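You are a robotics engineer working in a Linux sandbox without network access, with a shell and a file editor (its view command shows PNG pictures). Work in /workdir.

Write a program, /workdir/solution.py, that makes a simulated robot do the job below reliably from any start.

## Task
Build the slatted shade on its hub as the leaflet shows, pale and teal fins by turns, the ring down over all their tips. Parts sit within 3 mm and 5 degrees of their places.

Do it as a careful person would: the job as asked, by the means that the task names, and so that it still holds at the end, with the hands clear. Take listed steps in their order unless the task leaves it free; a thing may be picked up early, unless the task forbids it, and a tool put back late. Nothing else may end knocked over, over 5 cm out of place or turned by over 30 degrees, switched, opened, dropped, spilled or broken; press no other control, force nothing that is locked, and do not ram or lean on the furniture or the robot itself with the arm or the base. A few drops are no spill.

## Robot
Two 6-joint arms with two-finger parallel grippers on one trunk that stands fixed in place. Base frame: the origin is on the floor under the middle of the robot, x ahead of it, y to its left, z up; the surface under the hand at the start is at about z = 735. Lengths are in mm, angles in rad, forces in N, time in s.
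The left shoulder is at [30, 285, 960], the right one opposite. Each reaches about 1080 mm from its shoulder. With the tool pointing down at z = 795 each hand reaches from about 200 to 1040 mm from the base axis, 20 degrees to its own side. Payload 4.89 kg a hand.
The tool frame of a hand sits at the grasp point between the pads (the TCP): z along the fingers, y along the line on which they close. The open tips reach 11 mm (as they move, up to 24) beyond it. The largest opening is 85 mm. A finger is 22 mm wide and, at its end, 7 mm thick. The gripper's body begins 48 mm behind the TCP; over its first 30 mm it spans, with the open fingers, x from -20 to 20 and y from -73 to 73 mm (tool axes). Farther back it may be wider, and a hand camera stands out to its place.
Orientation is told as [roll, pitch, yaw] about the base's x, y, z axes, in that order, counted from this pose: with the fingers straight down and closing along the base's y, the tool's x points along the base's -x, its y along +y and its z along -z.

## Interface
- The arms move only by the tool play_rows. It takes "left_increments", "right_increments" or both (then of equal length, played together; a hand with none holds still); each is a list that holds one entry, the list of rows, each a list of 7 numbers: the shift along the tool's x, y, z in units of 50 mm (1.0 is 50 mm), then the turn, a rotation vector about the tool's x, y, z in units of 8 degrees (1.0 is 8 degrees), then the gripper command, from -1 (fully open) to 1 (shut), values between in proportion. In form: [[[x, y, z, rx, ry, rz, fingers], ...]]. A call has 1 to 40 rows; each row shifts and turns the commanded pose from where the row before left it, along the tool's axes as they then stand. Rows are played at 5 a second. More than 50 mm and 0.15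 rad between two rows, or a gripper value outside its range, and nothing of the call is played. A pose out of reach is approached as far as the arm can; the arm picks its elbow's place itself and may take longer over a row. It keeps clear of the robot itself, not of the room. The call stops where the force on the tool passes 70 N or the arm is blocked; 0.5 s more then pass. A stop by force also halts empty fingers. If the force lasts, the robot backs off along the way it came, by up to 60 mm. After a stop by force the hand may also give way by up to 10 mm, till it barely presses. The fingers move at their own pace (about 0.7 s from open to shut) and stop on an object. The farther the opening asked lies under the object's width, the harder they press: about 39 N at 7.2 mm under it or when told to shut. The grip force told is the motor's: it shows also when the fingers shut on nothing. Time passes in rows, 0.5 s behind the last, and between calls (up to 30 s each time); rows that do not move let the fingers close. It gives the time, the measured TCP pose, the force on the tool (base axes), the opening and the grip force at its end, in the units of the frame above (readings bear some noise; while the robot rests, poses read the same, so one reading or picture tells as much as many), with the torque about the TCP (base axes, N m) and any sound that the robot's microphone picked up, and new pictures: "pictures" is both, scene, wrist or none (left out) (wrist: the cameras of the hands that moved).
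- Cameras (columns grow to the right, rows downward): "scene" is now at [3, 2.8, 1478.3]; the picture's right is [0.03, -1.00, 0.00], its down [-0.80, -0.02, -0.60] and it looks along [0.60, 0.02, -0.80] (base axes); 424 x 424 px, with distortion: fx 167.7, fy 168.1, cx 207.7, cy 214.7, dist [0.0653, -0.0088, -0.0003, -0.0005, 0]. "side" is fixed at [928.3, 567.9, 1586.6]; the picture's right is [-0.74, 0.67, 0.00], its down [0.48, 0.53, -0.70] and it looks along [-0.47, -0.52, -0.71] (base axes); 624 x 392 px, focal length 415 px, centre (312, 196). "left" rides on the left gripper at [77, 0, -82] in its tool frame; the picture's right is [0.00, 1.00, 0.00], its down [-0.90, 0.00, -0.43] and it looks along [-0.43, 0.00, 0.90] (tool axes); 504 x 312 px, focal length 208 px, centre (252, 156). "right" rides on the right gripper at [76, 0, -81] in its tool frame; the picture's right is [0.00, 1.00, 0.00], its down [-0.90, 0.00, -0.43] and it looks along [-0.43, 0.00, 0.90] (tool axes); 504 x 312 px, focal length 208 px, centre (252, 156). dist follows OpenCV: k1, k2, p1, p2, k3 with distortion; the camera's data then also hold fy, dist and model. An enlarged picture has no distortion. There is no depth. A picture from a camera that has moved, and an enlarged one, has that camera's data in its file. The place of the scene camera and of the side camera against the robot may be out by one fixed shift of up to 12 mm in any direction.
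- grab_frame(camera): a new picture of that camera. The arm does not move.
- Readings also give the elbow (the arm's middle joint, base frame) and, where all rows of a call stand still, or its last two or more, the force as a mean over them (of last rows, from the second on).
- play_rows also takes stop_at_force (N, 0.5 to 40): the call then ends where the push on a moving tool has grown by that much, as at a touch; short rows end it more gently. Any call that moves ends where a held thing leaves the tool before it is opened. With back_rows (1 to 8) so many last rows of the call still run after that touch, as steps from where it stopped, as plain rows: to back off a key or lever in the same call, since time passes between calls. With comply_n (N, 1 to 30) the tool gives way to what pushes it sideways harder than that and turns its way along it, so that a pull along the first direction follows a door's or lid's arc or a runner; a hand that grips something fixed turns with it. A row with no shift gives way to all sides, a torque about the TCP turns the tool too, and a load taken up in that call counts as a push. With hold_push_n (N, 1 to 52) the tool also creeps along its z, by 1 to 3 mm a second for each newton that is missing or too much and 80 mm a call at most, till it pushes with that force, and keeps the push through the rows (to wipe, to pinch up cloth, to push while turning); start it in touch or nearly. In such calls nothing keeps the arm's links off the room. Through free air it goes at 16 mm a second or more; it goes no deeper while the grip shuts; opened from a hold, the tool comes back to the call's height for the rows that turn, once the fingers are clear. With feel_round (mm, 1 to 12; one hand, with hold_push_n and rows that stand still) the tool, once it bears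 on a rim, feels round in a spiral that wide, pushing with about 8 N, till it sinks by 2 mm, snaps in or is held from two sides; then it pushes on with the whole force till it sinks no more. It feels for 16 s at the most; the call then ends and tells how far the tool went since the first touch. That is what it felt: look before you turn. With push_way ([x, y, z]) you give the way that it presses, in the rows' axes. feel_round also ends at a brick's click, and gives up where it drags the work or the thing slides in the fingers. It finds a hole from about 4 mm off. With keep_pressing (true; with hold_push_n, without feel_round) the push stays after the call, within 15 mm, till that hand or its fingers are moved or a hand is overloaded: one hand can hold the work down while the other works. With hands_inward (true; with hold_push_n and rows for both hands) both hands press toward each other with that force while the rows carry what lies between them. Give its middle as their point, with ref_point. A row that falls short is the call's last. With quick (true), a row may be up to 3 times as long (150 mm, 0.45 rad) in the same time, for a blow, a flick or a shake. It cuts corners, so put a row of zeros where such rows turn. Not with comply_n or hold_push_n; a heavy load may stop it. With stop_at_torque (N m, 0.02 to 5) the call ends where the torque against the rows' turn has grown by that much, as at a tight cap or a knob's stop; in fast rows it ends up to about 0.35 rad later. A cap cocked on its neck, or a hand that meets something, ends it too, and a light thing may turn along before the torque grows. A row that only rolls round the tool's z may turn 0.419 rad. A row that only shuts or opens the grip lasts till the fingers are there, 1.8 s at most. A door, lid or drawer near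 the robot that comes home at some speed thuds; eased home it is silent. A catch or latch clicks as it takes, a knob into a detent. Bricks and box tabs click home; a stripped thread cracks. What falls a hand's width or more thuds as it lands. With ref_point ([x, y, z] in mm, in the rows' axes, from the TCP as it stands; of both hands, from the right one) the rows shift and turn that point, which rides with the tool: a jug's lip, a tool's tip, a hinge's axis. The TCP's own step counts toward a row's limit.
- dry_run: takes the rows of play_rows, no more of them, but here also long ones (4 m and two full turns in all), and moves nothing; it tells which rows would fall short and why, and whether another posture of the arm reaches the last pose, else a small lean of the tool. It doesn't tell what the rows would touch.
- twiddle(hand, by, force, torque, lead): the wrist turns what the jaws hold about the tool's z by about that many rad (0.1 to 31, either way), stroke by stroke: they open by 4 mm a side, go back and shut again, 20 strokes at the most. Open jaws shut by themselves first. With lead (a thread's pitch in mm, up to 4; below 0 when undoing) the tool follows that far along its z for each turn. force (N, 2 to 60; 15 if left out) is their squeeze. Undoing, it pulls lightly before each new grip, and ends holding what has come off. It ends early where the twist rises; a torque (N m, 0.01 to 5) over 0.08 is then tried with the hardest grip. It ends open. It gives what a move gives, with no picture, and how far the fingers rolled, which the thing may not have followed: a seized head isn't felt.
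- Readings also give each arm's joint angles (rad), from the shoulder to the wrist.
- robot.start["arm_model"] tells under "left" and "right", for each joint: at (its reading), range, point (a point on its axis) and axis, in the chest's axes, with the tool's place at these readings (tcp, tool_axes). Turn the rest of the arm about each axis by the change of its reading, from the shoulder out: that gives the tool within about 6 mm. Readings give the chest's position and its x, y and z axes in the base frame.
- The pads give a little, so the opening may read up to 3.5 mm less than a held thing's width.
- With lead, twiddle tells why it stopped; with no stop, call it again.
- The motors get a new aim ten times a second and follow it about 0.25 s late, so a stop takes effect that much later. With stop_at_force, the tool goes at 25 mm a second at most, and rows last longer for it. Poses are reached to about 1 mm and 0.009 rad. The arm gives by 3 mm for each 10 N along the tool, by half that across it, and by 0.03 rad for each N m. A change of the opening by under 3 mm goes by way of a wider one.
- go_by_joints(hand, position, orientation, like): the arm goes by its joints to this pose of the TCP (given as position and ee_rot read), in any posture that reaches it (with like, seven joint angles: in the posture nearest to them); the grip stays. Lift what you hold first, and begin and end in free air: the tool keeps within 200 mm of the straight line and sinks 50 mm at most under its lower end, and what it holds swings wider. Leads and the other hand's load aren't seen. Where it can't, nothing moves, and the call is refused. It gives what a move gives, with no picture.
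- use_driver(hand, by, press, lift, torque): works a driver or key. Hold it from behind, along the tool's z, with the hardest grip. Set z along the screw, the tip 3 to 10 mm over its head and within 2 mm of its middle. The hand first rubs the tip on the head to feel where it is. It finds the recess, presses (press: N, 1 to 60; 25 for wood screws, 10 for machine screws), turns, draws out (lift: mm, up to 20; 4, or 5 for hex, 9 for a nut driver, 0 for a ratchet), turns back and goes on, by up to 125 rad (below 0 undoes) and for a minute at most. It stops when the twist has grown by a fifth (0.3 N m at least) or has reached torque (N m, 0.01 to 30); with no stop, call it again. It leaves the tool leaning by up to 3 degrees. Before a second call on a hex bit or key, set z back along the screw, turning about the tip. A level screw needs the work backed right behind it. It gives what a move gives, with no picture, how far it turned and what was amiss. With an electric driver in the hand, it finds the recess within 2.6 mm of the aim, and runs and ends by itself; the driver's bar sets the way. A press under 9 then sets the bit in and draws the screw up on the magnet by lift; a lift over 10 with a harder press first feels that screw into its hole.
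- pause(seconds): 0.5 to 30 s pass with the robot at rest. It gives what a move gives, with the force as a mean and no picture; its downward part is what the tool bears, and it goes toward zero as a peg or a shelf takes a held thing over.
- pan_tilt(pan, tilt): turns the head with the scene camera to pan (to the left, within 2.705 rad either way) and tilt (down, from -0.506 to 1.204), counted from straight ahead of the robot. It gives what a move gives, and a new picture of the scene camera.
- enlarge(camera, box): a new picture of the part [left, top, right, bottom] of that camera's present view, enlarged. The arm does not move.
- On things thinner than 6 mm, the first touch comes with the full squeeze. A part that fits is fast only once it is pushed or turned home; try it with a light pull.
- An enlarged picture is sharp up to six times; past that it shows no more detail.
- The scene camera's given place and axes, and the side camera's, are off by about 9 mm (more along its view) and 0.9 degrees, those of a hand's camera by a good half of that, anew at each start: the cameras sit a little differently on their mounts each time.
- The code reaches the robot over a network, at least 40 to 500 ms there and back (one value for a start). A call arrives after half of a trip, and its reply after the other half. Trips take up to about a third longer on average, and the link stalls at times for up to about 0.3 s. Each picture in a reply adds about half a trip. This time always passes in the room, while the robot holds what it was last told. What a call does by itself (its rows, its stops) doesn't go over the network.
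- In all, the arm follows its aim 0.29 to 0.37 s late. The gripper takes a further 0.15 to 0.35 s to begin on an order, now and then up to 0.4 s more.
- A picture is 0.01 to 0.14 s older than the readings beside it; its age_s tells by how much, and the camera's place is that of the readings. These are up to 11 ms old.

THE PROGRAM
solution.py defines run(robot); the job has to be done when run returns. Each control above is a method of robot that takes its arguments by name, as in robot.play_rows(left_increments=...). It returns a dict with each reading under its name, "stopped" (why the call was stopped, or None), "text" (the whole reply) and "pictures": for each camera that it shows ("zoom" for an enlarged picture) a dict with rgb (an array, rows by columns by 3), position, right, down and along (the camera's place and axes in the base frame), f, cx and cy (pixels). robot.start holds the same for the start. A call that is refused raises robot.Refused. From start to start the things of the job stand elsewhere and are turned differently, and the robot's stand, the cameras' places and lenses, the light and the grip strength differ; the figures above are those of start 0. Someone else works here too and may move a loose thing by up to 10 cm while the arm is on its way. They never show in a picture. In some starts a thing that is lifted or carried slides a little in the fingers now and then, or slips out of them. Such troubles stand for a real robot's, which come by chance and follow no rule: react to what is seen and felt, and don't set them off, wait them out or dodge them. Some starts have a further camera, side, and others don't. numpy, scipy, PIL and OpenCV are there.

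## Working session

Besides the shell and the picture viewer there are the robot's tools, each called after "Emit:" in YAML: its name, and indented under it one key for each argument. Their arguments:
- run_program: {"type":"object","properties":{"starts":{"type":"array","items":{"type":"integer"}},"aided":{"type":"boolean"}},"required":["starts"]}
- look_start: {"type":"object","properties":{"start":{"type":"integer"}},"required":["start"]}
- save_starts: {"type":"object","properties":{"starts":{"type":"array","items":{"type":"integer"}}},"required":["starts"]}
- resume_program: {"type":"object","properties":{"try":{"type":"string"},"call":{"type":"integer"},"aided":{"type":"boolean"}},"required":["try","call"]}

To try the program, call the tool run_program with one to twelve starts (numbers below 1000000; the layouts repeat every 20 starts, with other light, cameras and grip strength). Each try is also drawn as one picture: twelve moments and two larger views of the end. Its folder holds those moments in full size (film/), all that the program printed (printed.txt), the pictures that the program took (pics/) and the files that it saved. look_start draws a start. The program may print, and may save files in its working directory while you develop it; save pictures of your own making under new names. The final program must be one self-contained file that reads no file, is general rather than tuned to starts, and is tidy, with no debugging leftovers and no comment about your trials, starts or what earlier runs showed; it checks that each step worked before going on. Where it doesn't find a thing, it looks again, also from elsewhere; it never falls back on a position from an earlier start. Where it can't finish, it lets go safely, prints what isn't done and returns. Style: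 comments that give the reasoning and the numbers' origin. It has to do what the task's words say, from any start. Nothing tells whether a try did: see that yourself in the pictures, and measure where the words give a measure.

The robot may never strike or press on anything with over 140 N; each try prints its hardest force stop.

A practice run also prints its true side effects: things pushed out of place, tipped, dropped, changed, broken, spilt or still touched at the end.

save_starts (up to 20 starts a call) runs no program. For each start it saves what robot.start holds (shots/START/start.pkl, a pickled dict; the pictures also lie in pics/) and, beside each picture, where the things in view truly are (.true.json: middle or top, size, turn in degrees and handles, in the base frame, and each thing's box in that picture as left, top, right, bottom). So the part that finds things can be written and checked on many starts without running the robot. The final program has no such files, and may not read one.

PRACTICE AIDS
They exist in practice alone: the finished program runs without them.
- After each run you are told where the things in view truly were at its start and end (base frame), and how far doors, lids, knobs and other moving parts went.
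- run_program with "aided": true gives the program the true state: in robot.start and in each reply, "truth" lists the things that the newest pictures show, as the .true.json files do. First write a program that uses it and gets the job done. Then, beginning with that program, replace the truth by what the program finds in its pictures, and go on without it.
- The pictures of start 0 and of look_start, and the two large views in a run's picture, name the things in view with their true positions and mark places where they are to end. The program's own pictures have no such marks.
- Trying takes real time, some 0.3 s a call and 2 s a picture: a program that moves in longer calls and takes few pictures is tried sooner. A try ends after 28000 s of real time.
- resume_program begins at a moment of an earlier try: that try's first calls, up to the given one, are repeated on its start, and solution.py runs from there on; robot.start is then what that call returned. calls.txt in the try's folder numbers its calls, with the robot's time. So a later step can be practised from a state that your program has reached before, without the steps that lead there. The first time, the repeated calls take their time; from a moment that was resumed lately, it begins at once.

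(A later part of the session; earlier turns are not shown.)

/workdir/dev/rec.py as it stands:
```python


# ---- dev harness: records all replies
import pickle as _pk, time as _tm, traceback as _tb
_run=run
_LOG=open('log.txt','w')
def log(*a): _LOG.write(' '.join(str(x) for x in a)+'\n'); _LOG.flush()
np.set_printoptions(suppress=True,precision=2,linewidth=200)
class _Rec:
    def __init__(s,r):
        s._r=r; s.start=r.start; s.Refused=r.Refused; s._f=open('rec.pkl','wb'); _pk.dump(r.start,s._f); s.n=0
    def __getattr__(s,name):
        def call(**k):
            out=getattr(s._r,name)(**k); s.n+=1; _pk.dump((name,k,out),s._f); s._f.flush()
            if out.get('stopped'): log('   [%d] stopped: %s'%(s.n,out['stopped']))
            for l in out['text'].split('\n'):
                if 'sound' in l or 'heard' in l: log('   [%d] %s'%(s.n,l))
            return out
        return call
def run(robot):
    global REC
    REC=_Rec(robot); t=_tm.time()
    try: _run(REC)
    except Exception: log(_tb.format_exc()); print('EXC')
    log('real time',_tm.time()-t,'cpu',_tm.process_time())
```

```bash
cd /workdir; ls; ls src dev runs; wc -l src/*; cat mk.sh; cat src/10_head.py src/20_shapes.py
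```

```text
__pycache__
dev
lay.py
lay.txt
m.py
mk.sh
pics
runs
shots
solution.py
src
start0
dev:
cal.py
common.py
eng.py
ex1.py
ex2.py
ex3.py
ex4.py
ex5.py
fix0_left.npy
fix0_right.npy
g1.py
g2.py
g3.py
lib0.py
rec.py
t1.py
t2.py
t3.py

runs:
001_start0
003_start0
004_start0
005_start0
006_start0
007_start1
007_start18
007_start7
008_start0
009_start1
009_start2
009_start3
009_start4

src:
10_head.py
20_shapes.py
30_vision.py
40_robot.py
50_job.py
  100 src/10_head.py
  163 src/20_shapes.py
  192 src/30_vision.py
  122 src/40_robot.py
  485 src/50_job.py
 1062 total
cat src/[0-9]*.py dev/rec.py > solution.py; python3 -m py_compile solution.py
"""Builds the slatted shade in the leaflet's order: liner over the lamp, four pale fins,
four teal fins between them (bellies outward), then the ring down over the eight tips.

Every part is found by laying its known outline over the pictures. The slots leave only
some 0.4 mm of play, so the hand cameras are first calibrated on the hub, and each part
is measured again in the hand before it is set down.

Lengths are in mm, forces in N. A pose is a 4 x 4 matrix in the base frame.
"""
import itertools

import cv2
import numpy as np
from scipy.ndimage import gaussian_filter1d
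from scipy.optimize import least_squares
from scipy.spatial.transform import Rotation

# The kit, measured in close-ups with a calibrated hand camera.
TABLE = 735.0                       # as told; the hub's measured top refines it
HUB_RADIUS, HUB_THICK = 82.0, 22.0
HUB_SLOT = (56.0, 20.3, 6.1)        # radius of a slot's middle, its length and width as seen
LAMP_RADIUS, LAMP_HIGH = 26.0, 9.0
RING_RADIUS, RING_HOLE, RING_THICK = 66.0, 33.0, 8.0
RING_SLOT = (49.0, 14.8, 6.6)
RING_REST, RACK_TOP = 29.0, 24.0    # over the table: the ring's top on its rails, a rack's top
RACK_PITCH = 64.0
LINER_RADIUS, LINER_BORE, LINER_HIGH = 29.5, 27.3, 105.0
BOARD_THICK = 9.0
FIN_THICK, FIN_HIGH, FIN_TAB = 5.8, 124.0, 12.7     # FIN_HIGH: from shoulder to shoulder
FIN_FOOT, FIN_TIP = (-9.8, 9.8), (-13.7, -0.3)      # the tabs' spans, outward from the foot's middle

HANDS = ("left", "right")
SIDE = {"left": 1.0, "right": -1.0}
OPEN = 85.0


class Trouble(Exception):
    """A step could not be done or confirmed."""


# ---------------------------------------------------------------- poses

def shift(x=0.0, y=0.0, z=0.0):
    pose = np.eye(4)
    pose[:3, 3] = x, y, z
    return pose


def turn(roll=0.0, pitch=0.0, yaw=0.0):
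    """A turn in degrees about the fixed x, y and z axes, in that order."""
    pose = np.eye(4)
    pose[:3, :3] = Rotation.from_euler("xyz", [roll, pitch, yaw], degrees=True).as_matrix()
    return pose


def twist(six):
    """The pose given by a shift and a rotation vector."""
    pose = shift(*six[:3])
    pose[:3, :3] = cv2.Rodrigues(np.asarray(six[3:], float))[0]
    return pose


def untwist(pose):
    return np.r_[pose[:3, 3], Rotation.from_matrix(pose[:3, :3]).as_rotvec()]


def carry(pose, points):
    return np.asarray(points, float) @ pose[:3, :3].T + pose[:3, 3]


def unit(vectors):
    return vectors / np.maximum(np.linalg.norm(vectors, axis=-1, keepdims=True), 1e-9)


def wrap(degrees, period=360.0):
    return (degrees + period / 2) % period - period / 2


def yaw_of(pose):
    return np.degrees(np.arctan2(pose[1, 0], pose[0, 0]))


def tilt_of(pose):
    return np.degrees(np.arccos(np.clip(pose[2, 2], -1, 1)))


def gap(a, b):
    """How far two poses lie apart, in mm and degrees."""
    six = untwist(inv(a) @ b)
    return np.linalg.norm(six[:3]), np.degrees(np.linalg.norm(six[3:]))


inv = np.linalg.inv
DOWN = np.diag([-1.0, 1.0, -1.0, 1.0])      # the tool's axes with the fingers straight down


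def tool_at(place, yaw=0.0, pitch=0.0, roll=0.0):
    return shift(*place) @ turn(roll, pitch, yaw) @ DOWN


# ---------------------------------------------------------------- the parts' shapes
# A shape's edges(eye) gives the marks that show from a place in its own frame, one row
# each: a point on an edge, the edge's direction, the way across it, and whether the far
# side of that way is known to be the brighter one (1) or not (0).
# Its pieces are convex sets of points, which serve to tell what it hides.

def marks(points, along, across, brighter=0.0):
    points = np.atleast_2d(points).astype(float)
    return np.c_[points, np.broadcast_to(along, points.shape),
                 np.broadcast_to(across, points.shape), np.full(len(points), brighter)]


def moved(pose, rows):
    axes = pose[:3, :3].T
    return np.c_[carry(pose, rows[:, :3]), rows[:, 3:6] @ axes, rows[:, 6:9] @ axes, rows[:, 9]]


def circle(radius, z, count):
    angle = np.arange(count) * 2 * np.pi / count
    out = np.c_[np.cos(angle), np.sin(angle), np.zeros(count)]
    return marks(radius * out + [0, 0, z], np.cross([0, 0, 1], out), out)


def box(xs, ys, zs):
    return np.array([(x, y, z) for x in xs for y in ys for z in zs], float)


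def drum(radius, low, high):
    return np.vstack([circle(radius, z, 16)[:, :3] for z in (low, high)])


def slot_marks(radius, length, width, slots=range(8)):
    """Slots are darker than the wood round them."""
    one = []
    for side in (-1, 1):
        sides = box(radius + length * np.linspace(-0.36, 0.36, 6), [side * width / 2], [0])
        ends = box([radius + side * length / 2], width * np.array([-0.2, 0, 0.2]), [0])
        one += [marks(sides, (1, 0, 0), (0, side, 0), 1), marks(ends, (0, 1, 0), (side, 0, 0), 1)]
    return np.vstack([np.zeros((0, 10))] + [moved(turn(yaw=45 * k), np.vstack(one)) for k in slots])


class Hub:
    """Origin in the middle of its top face, x along slot 0."""
    pieces = [drum(HUB_RADIUS, -HUB_THICK, 0), drum(LAMP_RADIUS, 0, LAMP_HIGH)]

    def __init__(self, empty_slots=range(8)):
        self.slots = slot_marks(*HUB_SLOT, empty_slots)

    def edges(self, eye):
        # Where the side wall shows, its two edges are too easily mistaken for each other.
        rim = circle(HUB_RADIUS, 0, 96)
        return np.vstack([self.slots, rim[rim[:, 6:9] @ eye < HUB_RADIUS]])


class Ring:
    """Origin in the middle of its top face, x along a slot."""
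    pieces = [np.vstack([carry(turn(yaw=a), box([RING_HOLE, RING_RADIUS], [0], [-RING_THICK, 0]))
                         for a in (start, start + 30)]) for start in range(0, 360, 30)]

    def __init__(self, slots=True):
        self.rows = np.vstack([slot_marks(*RING_SLOT, range(8) if slots else []),
                               circle(RING_RADIUS, 0, 72), circle(RING_HOLE, 0, 36)])

    def edges(self, eye):
        return self.rows


class Liner:
    """Origin in the middle of its foot, z along the tube."""
    pieces = [drum(LINER_RADIUS, z, z + LINER_HIGH / 3) for z in np.arange(3) * LINER_HIGH / 3]

    def edges(self, eye):
        top, foot, bore = (circle(r, z, 40) for r, z in (
            (LINER_RADIUS, LINER_HIGH), (LINER_RADIUS, 0), (LINER_BORE, LINER_HIGH)))
        facing = top[:, 6:9] @ eye > LINER_RADIUS
        rows = [top[~facing], foot[facing]]
        if eye[2] > LINER_HIGH:
            rows.append(bore[facing])
        distance = np.hypot(*eye[:2])
        if distance > LINER_RADIUS:
            for side in (-1, 1):                # the two lines where the sight grazes the wall
                angle = np.arctan2(eye[1], eye[0]) + side * np.arccos(LINER_RADIUS / distance)
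                out = np.array([np.cos(angle), np.sin(angle), 0])
                heights = box([0], [0], np.linspace(4, LINER_HIGH - 4, 20))
                rows.append(marks(LINER_RADIUS * out + heights, (0, 0, 1), out))
        return np.vstack(rows)


def fin_sides(share):
    """The hollow and the bulging edge at a share of the height: both are parabolas."""
    bow = 4 * share * (1 - share)
    return -14.3 - 3.6 * share + 19.3 * bow, 23.8 - 15.8 * share + 24.7 * bow


class Fin:
    """Origin at the root of the foot tab, x toward the belly, z up."""
    _faces = (-FIN_THICK / 2, FIN_THICK / 2)
    pieces = [np.vstack([box(fin_sides(s), (-3, 3), [s * FIN_HIGH]) for s in (low, low + 1 / 6)])
              for low in np.arange(6) / 6] + [box(FIN_TIP, _faces, (FIN_HIGH, FIN_HIGH + FIN_TAB))]

    def __init__(self, foot_shows):
        share = np.linspace(0, 1, 25)
        hollow, belly = (np.c_[side, share * FIN_HIGH] for side in fin_sides(share))
        top = FIN_HIGH + FIN_TAB
        corners = np.vstack([
            [(FIN_FOOT[0], 0), (FIN_FOOT[0], -FIN_TAB), (FIN_FOOT[1], -FIN_TAB), (FIN_FOOT[1], 0)],
            belly, [(FIN_TIP[1], FIN_HIGH), (FIN_TIP[1], top), (FIN_TIP[0], top), (FIN_TIP[0], FIN_HIGH)],
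            hollow[::-1]])
        corners = np.insert(corners, 1, 0, axis=1)
        rows = []
        for a, b in zip(corners, np.roll(corners, -1, axis=0)):
            count = 1 if np.linalg.norm(b - a) < 7.5 else 4
            along = unit(b - a)
            rows.append(marks(np.linspace(a, b, count + 2)[1:-1], along, np.cross([0, 1, 0], along)))
        self.rows = np.vstack(rows)
        if not foot_shows:
            self.rows = self.rows[self.rows[:, 2] > 1]

    def edges(self, eye):
        # An edge is part of the silhouette where just one of its two faces looks at the eye.
        rows = []
        for y in self._faces:
            face = self.rows.copy()
            face[:, 1] = y
            narrow_shows = ((eye - face[:, :3]) * face[:, 6:9]).sum(1) > 0
            rows.append(face[narrow_shows != ((eye[1] - y) * y > 0)])
        return np.vstack(rows)


class Group:
    """Shapes that keep their places to each other, as (shape, pose) pairs."""

    def __init__(self, members):
        self.members = members

    def edges(self, eye):
        return np.vstack([moved(pose, shape.edges(carry(inv(pose), eye))) for shape, pose in self.members])


RING, LINER, STANDING_FIN, FREE_FIN = Ring(), Liner(), Fin(False), Fin(True)


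def placed(shape, pose):
    return [carry(pose, piece) for piece in shape.pieces]


def tip_reach(opening):
    """How far the finger tips reach beyond the TCP: they swing from 24 (shut) to 11 (open)."""
    return 24.0 - 13.0 * (opening / OPEN) ** 2.5


def gripper_pieces(tool, opening):
    """Pads, finger links and body, from the given sizes."""
    tip, half = tip_reach(opening), opening / 2
    pieces = [box((-20, 20), (-45, 45), (-75, -48))]
    for side in (-1, 1):
        pieces.append(np.vstack([box((-11.5, 11.5), side * np.array([half, half + 8]), (tip - 39, tip)),
                                 box((-8, 8), [side * (half + 15)], (tip - 39, tip - 8))]))
        pieces.append(np.vstack([box((-20, 20), side * np.array([half, half + 30]), (tip - 52, tip - 39)),
                                 box((-20, 20), side * np.array([10, 52 + half / 2]), [-70])]))
    return [carry(tool, piece) for piece in pieces]
```

```bash
cd /workdir; cat src/30_vision.py src/40_robot.py
```

```text
# ---------------------------------------------------------------- finding shapes in pictures

def camera_pose(picture):
    pose = shift(*picture["position"])
    axes = np.array([picture["right"], picture["down"], picture["along"]]).T
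    pose[:3, :3] = Rotation.from_matrix(axes).as_matrix()
    return pose


class View:
    """One undistorted picture. Its camera stands at `given`, corrected by `fix`."""
    WAYS = 12       # edge directions that the coarse search tells apart

    def __init__(self, picture, given, fix, robot_pieces):
        self.given, self.pose = given, given @ fix
        self.f = picture["f"]
        self.middle = np.array([picture["cx"], picture["cy"]]) - 0.5     # counted in pixel indices
        self.rgb = picture["rgb"].astype(np.float32)
        self.size = np.array(self.rgb.shape[1::-1])
        self.robot_pieces = robot_pieces
        self._ways = None

    def project(self, points, pose=None):
        pose = self.pose if pose is None else pose
        local = (points - pose[:3, 3]) @ pose[:3, :3]
        return self.f * local[..., :2] / np.maximum(local[..., 2:], 1) + self.middle

    def depth(self, points):
        return (points - self.pose[:3, 3]) @ self.pose[:3, 2]

    def colour(self, pixels):
        pixels = pixels.astype(np.float32)
        return cv2.remap(self.rgb, pixels, None, cv2.INTER_LINEAR, borderMode=cv2.BORDER_REPLICATE)

    def nearest(self, pieces):
        """A depth map of the robot's and other known pieces, grown by a few pixels."""
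        depths = np.full(self.rgb.shape[:2], 1e5, np.float32)
        pieces = [p for p in self.robot_pieces + list(pieces) if self.depth(p).min() > 5]
        for piece in sorted(pieces, key=lambda p: -self.depth(p).mean()):
            hull = cv2.convexHull(np.clip(self.project(piece), -2e4, 2e4).astype(np.int32))
            cv2.fillConvexPoly(depths, hull, float(self.depth(piece).mean()))
        return cv2.erode(depths, np.ones((7, 7), np.uint8))

    def shows(self, points, depths):
        pixels = np.rint(self.project(points)).astype(int)
        inside = ((pixels > 3) & (pixels < self.size - 4)).all(-1)
        pixels = np.clip(pixels, 0, self.size - 1)
        return inside & (depths[pixels[..., 1], pixels[..., 0]] > self.depth(points) + 3)

    def outline(self, shape, pose):
        """A shape's marks in the base frame, with their pixels and their normals there."""
        rows = moved(pose, shape.edges(carry(inv(pose), self.pose[:3, 3])))
        pixels = self.project(rows[:, :3])
        along = unit(self.project(rows[:, :3] + rows[:, 3:6]) - pixels)
        normals = np.c_[-along[:, 1], along[:, 0]]
        across = self.project(rows[:, :3] + rows[:, 6:9]) - pixels
        return rows, pixels, normals * np.where((normals * across).sum(1) < 0, -1, 1)[:, None]

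    def ways(self):
        """For each direction, a map of how surely an edge runs that way, less its local mean."""
        if self._ways is None:
            image = cv2.GaussianBlur(np.log(self.rgb + 40), (0, 0), 0.8)
            dx, dy = (cv2.Sobel(image, cv2.CV_32F, *order) / 8 for order in ((1, 0), (0, 1)))
            total = (dx * dx + dy * dy).sum(2) + 1e-9
            strength = total / (total + 0.04 ** 2)      # wood grain and noise stay under 0.04
            maps = []
            for angle in np.arange(self.WAYS) * np.pi / self.WAYS:
                part = ((dx * np.cos(angle) + dy * np.sin(angle)) ** 2).sum(2) / total
                sure = cv2.GaussianBlur((strength * part ** 6).astype(np.float32), (0, 0), 1.0)
                maps.append(np.pad((sure - cv2.blur(sure, (17, 17)))[1:-1, 1:-1], 1))
            self._ways = np.array(maps)
        return self._ways

    def edge_scores(self, shape, pose, offsets, depths):
        """For each offset of the pose, how well the outline lies on edges of its own direction."""
        rows, _, normals = self.outline(shape, pose)
        way = np.rint(np.arctan2(normals[:, 1], normals[:, 0]) / np.pi * self.WAYS).astype(int) % self.WAYS
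        points = carry(inv(self.pose), rows[:, :3]).T.astype(np.float32)
        offsets = (offsets @ self.pose[:3, :3]).T.astype(np.float32)
        x, y, z = points[:, None, :] + offsets[:, :, None]
        scale = np.float32(self.f) / np.maximum(z, 1)
        u, v = (np.clip(side * scale + np.float32(middle + 0.5), 0, int(size) - 1).astype(np.int32)
                for side, middle, size in zip((x, y), self.middle, self.size))
        index = v * self.size[0] + u
        return (self.ways().take(index + way * depths.size) * (depths.take(index) > z)).mean(1)

    def edges_near(self, pixels, normals, brighter, reach):
        """The strongest edge within `reach` pixels across each mark: its offset, and if it is one."""
        steps = np.arange(-reach - 2, reach + 2.01, 0.5)
        line = pixels[:, None] + normals[:, None] * steps[:, None]
        along = np.c_[normals[:, 1], -normals[:, 0]][:, None]
        strips = np.array([self.colour(line + k * along) for k in (-1.5, 0, 1.5)])
        slopes = gaussian_filter1d(strips.mean(0), 1.5, axis=1, order=1)
        score = np.where(brighter[:, None] > 0, slopes[..., 0], np.linalg.norm(slopes, axis=2))[:, 3:-3]
        index = np.arange(len(pixels))
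        best = np.clip(score.argmax(1), 1, score.shape[1] - 2)
        before, peak, after = (score[index, best + k] for k in (-1, 0, 1))
        between = np.clip(0.5 * (before - after) / np.minimum(before - 2 * peak + after, -1e-6), -1, 1)
        # A true edge changes the colour across the mark more than along it (both per half pixel).
        sideways = np.linalg.norm(strips[2] - strips[0], axis=2)[index, best + 3] / 6
        real = (peak > 1.2) & (peak >= np.maximum(before, after)) & (peak > 1.5 * sideways)
        return steps[3:-3][best] + 0.5 * between, real


def search(shape, views, starts, span, step, hiders=(), count=3, plane=np.eye(4)):
    """Slides the shape from each pose in `starts`, by up to `span` along the plane's x and y.

    Gives the poses whose outlines lie best on edges of their direction, well apart.
    """
    tiles = [np.linspace(-s, s, 2 * int(np.ceil(s / 50)) + 1)[1::2] for s in span]
    offsets = box(*[np.arange(-s / len(t), s / len(t) + step / 2, step) for s, t in zip(span, tiles)], [0])
    offsets = offsets @ plane[:3, :3].T
    depths = [view.nearest(hiders) for view in views]
    found = []
    for tile in box(*tiles, [0]) @ plane[:3, :3].T:     # within a tile the outline keeps its look
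        for start in starts:
            pose = shift(*tile) @ start
            scores = [view.edge_scores(shape, pose, offsets, depth) for view, depth in zip(views, depths)]
            score = np.mean(scores, axis=0)
            found.append((score.max(), shift(*offsets[score.argmax()]) @ pose))
    best = []
    for _, pose in sorted(found, key=lambda entry: -entry[0]):
        if len(best) < count and all(gap(pose, other)[0] > 25 for other in best):
            best.append(pose)
    return best


class Match:
    """The edges that one view shows near a shape's outline."""

    def __init__(self, view, shape, pose, depths, reach):
        rows, pixels, normals = view.outline(shape, pose)
        shown = view.shows(rows[:, :3], depths)
        self.view, self.shown, self.marks = view, int(shown.sum()), len(rows)
        self.mm = max(view.depth(rows[:, :3]).mean(), 1) / view.f       # per pixel
        offsets, real = view.edges_near(pixels, normals, rows[:, 9], np.ceil(np.clip(reach / self.mm, 2, 25)))
        keep = shown & real
        self.points = carry(inv(pose), rows[keep, :3])
        self.normals = normals[keep]
        self.pixels = pixels[keep] + self.normals * offsets[keep, None]

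    def errors(self, pose, camera=None):
        """In pixels."""
        return ((self.view.project(carry(pose, self.points), camera) - self.pixels) * self.normals).sum(1)

    def agreeing(self, pose):
        return int((np.abs(self.errors(pose)) < max(1.0, 0.6 / self.mm)).sum())


# How freely a fit may move a shape along and about its own axes (mm and rad; 0 holds it).
FLAT = (30, 30, 0, 0, 0, 0.3)
FREE = (30, 30, 30, 0.3, 0.3, 0.3)
ROUND = (30, 30, 10, 0.3, 0.3, 0)


def fit(shape, views, start, freedom, reaches=(5, 3, 2, 1.5), hiders=()):
    """Draws the outline onto the nearest edges, with ever shorter reach (mm).

    Gives the pose and the share of the outline that lies on an edge there. The last count
    looks 3 mm each way, so that a wrong pose scores about a quarter by chance.
    """
    freedom, values = np.array(freedom, float), np.zeros(6)
    depths = [view.nearest(hiders) for view in views]

    def pose_of(v):
        return start @ twist(v * freedom)

    for reach in reaches:
        matches = [Match(view, shape, pose_of(values), d, reach) for view, d in zip(views, depths)]
        scale = max(0.5, 0.15 * reach / matches[0].mm)

        def errors(v):
            pixels = np.concatenate([match.errors(pose_of(v)) for match in matches]) / scale
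            return np.r_[np.sign(pixels) * np.sqrt(np.log1p(pixels ** 2)), v]     # Cauchy loss
        values = least_squares(errors, values, x_scale="jac", max_nfev=25).x
    pose = pose_of(values)
    matches = [Match(view, shape, pose, d, 3) for view, d in zip(views, depths)]
    expected = sum(max(match.shown, 0.3 * match.marks) for match in matches)
    return pose, sum(match.agreeing(pose) for match in matches) / expected


def find(shape, views, starts, span, step, freedom, hiders=(), count=2, plane=np.eye(4)):
    """A search, then a fit of the best places: gives the best pose and its share."""
    fits = [fit(shape, views, pose, freedom, hiders=hiders)
            for pose in search(shape, views, starts, span, step, hiders, count, plane)]
    return max(fits, key=lambda entry: entry[1])


def turned(pose, yaws):
    return [pose @ turn(yaw=yaw) for yaw in yaws]


# ---------------------------------------------------------------- arms and cameras

class Body:
    """The robot's hands and cameras, with what it last read and was last told."""

    def __init__(self, robot):
        self.robot, self.reply = robot, robot.start
        self.aim = {hand: self.tool(hand) for hand in HANDS}
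        self.asked = {hand: OPEN for hand in HANDS}
        self.lens = {name: robot.start["pictures"][name] for name in HANDS + ("scene",)}
        self.mount = {hand: inv(self.tool(hand)) @ camera_pose(self.lens[hand]) for hand in HANDS}
        self.fix = {name: np.eye(4) for name in self.lens}

    def tool(self, hand):
        roll, pitch, yaw = np.degrees(self.reply[hand + "_ee_rot"])
        return tool_at(self.reply[hand + "_position"], yaw, pitch, roll)

    def opening(self, hand):
        return self.reply[hand + "_width"]

    def force(self, hand):
        return np.array(self.reply[hand + "_contact_force"])

    def angles(self, hand, pose):
        """Roll, pitch and yaw, the yaw counted so that the wrist never winds past its stop.

        The wrist turns some 170 degrees each way from the arm's own heading, which is
        about 20 degrees inward.
        """
        roll, pitch, yaw = Rotation.from_matrix((pose @ DOWN)[:3, :3]).as_euler("xyz", degrees=True)
        return np.array([roll, pitch, wrap(yaw + 20 * SIDE[hand]) - 20 * SIDE[hand]])

    def rows(self, hand, goals, step):
        """Rows from the present aim through the goals: at most `step` mm and 7 degrees each."""
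        rows, here = [], self.aim[hand]
        for goal in goals:
            a, b = (np.r_[pose[:3, 3], self.angles(hand, pose)] for pose in (here, goal))
            count = np.ceil(max(np.linalg.norm(b[:3] - a[:3]) / step, np.abs(b[3:] - a[3:]).sum() / 7, 1))
            for x, y, z, roll, pitch, yaw in np.linspace(a, b, int(count) + 1)[1:]:
                there = tool_at((x, y, z), yaw, pitch, roll)
                six = untwist(inv(here) @ there)
                rows.append([*(six[:3] / 50), *(np.degrees(six[3:]) / 8), 1 - 2 * self.asked[hand] / OPEN])
                here = there
        return [[float(value) for value in row] for row in rows]

    def play(self, hand, *goals, step=40.0, rest=1, **options):
        """Moves through the goals and rests for some rows; gives why it stopped, or None."""
        rows = self.rows(hand, goals + goals[-1:] * rest, step)
        for first in range(0, len(rows), 40):
            self.reply = self.robot.play_rows(**{hand + "_increments": [rows[first:first + 40]]}, **options)
            if self.reply["stopped"]:
                break
        # Rows count on from the last aim, not from the reached pose, unless the call broke off.
        distance, angle = gap(self.tool(hand), goals[-1])
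        on_aim = not self.reply["stopped"] and distance < 4 and angle < 2
        self.aim[hand] = goals[-1] if on_aim else self.tool(hand)
        return self.reply["stopped"]

    def move(self, hand, *goals, step=40.0):
        """A move through free air, which has to arrive."""
        for _ in range(2):
            stopped = self.play(hand, *goals, step=step, rest=2)
            if stopped:
                raise Trouble(f"the {hand} hand was stopped: {stopped}")
            distance, angle = gap(self.tool(hand), goals[-1])
            if distance < 4 and angle < 2:
                return
            goals = goals[-1:]
        raise Trouble(f"the {hand} hand fell {distance:.0f} mm short")

    def travel(self, hand, goal, height):
        """Up to `height` if lower, across, and down to the goal."""
        here = self.aim[hand]
        up, over = (shift(z=max(0, height - pose[2, 3])) @ pose for pose in (here, goal))
        self.move(hand, up, over, goal)

    def settle(self, hand, goal, point=(0, 0, 0), within=0.4):
        """Creeps till a point that rides with the tool is right in x and y.

        The arm lands up to 1 mm and half a degree beside its aim, but reads true.
        """
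        for _ in range(6):
            error = carry(goal, point) - carry(self.tool(hand), point)
            if np.abs(error[:2]).max() < within:
                break
            self.play(hand, shift(*(0.8 * error[:2])) @ self.aim[hand], rest=0)

    def fingers(self, hand, opening):
        self.asked[hand] = opening
        self.play(hand, self.aim[hand], rest=1)

    def watching(self, hand, target, distance, yaw=0.0, pitch=0.0, roll=0.0, aside=0.0):
        """The tool pose at which the hand's camera has the target that far ahead and aside."""
        tool = tool_at((0, 0, 0), yaw, pitch, roll)
        spot = carry(tool @ self.mount[hand] @ self.fix[hand], (aside, 0, distance))
        return shift(*(np.asarray(target) - spot)) @ tool

    def look(self, camera, target, radius):
        """An enlarged view of a ball of that radius round the target.

        A hand's camera is placed by the tool's reading, not by the picture's own data, so
        that what it sees and where the hand goes are counted in the very same frame.
        """
        lens = self.lens[camera]
        pose = self.tool(camera) @ self.mount[camera] if camera in HANDS else camera_pose(lens)
        local = carry(inv(pose @ self.fix[camera]), target)
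        size = np.array(lens["rgb"].shape[1::-1])
        spot = lens["f"] * local[:2] / local[2] + (lens["cx"], lens["cy"])
        high = 2 * radius * lens["f"] * np.linalg.norm(local) / local[2] ** 2
        half = size / 2 * np.clip(high / size[1], 1 / 6, 1)
        spot = np.clip(spot, half, size - half)
        corners = [int(round(value)) for value in (*(spot - half), *(spot + half))]
        picture = self.robot.enlarge(camera=camera, box=corners)["pictures"]["zoom"]
        pieces = [p for hand in HANDS for p in gripper_pieces(self.tool(hand), self.opening(hand))]
        return View(picture, pose, self.fix[camera], pieces)

    def face_table(self):
        """The head looks ahead and down at the middle of the arms' reach."""
        self.reply = self.robot.pan_tilt(pan=0.0, tilt=0.9)
        self.lens["scene"] = self.reply["pictures"]["scene"]
```

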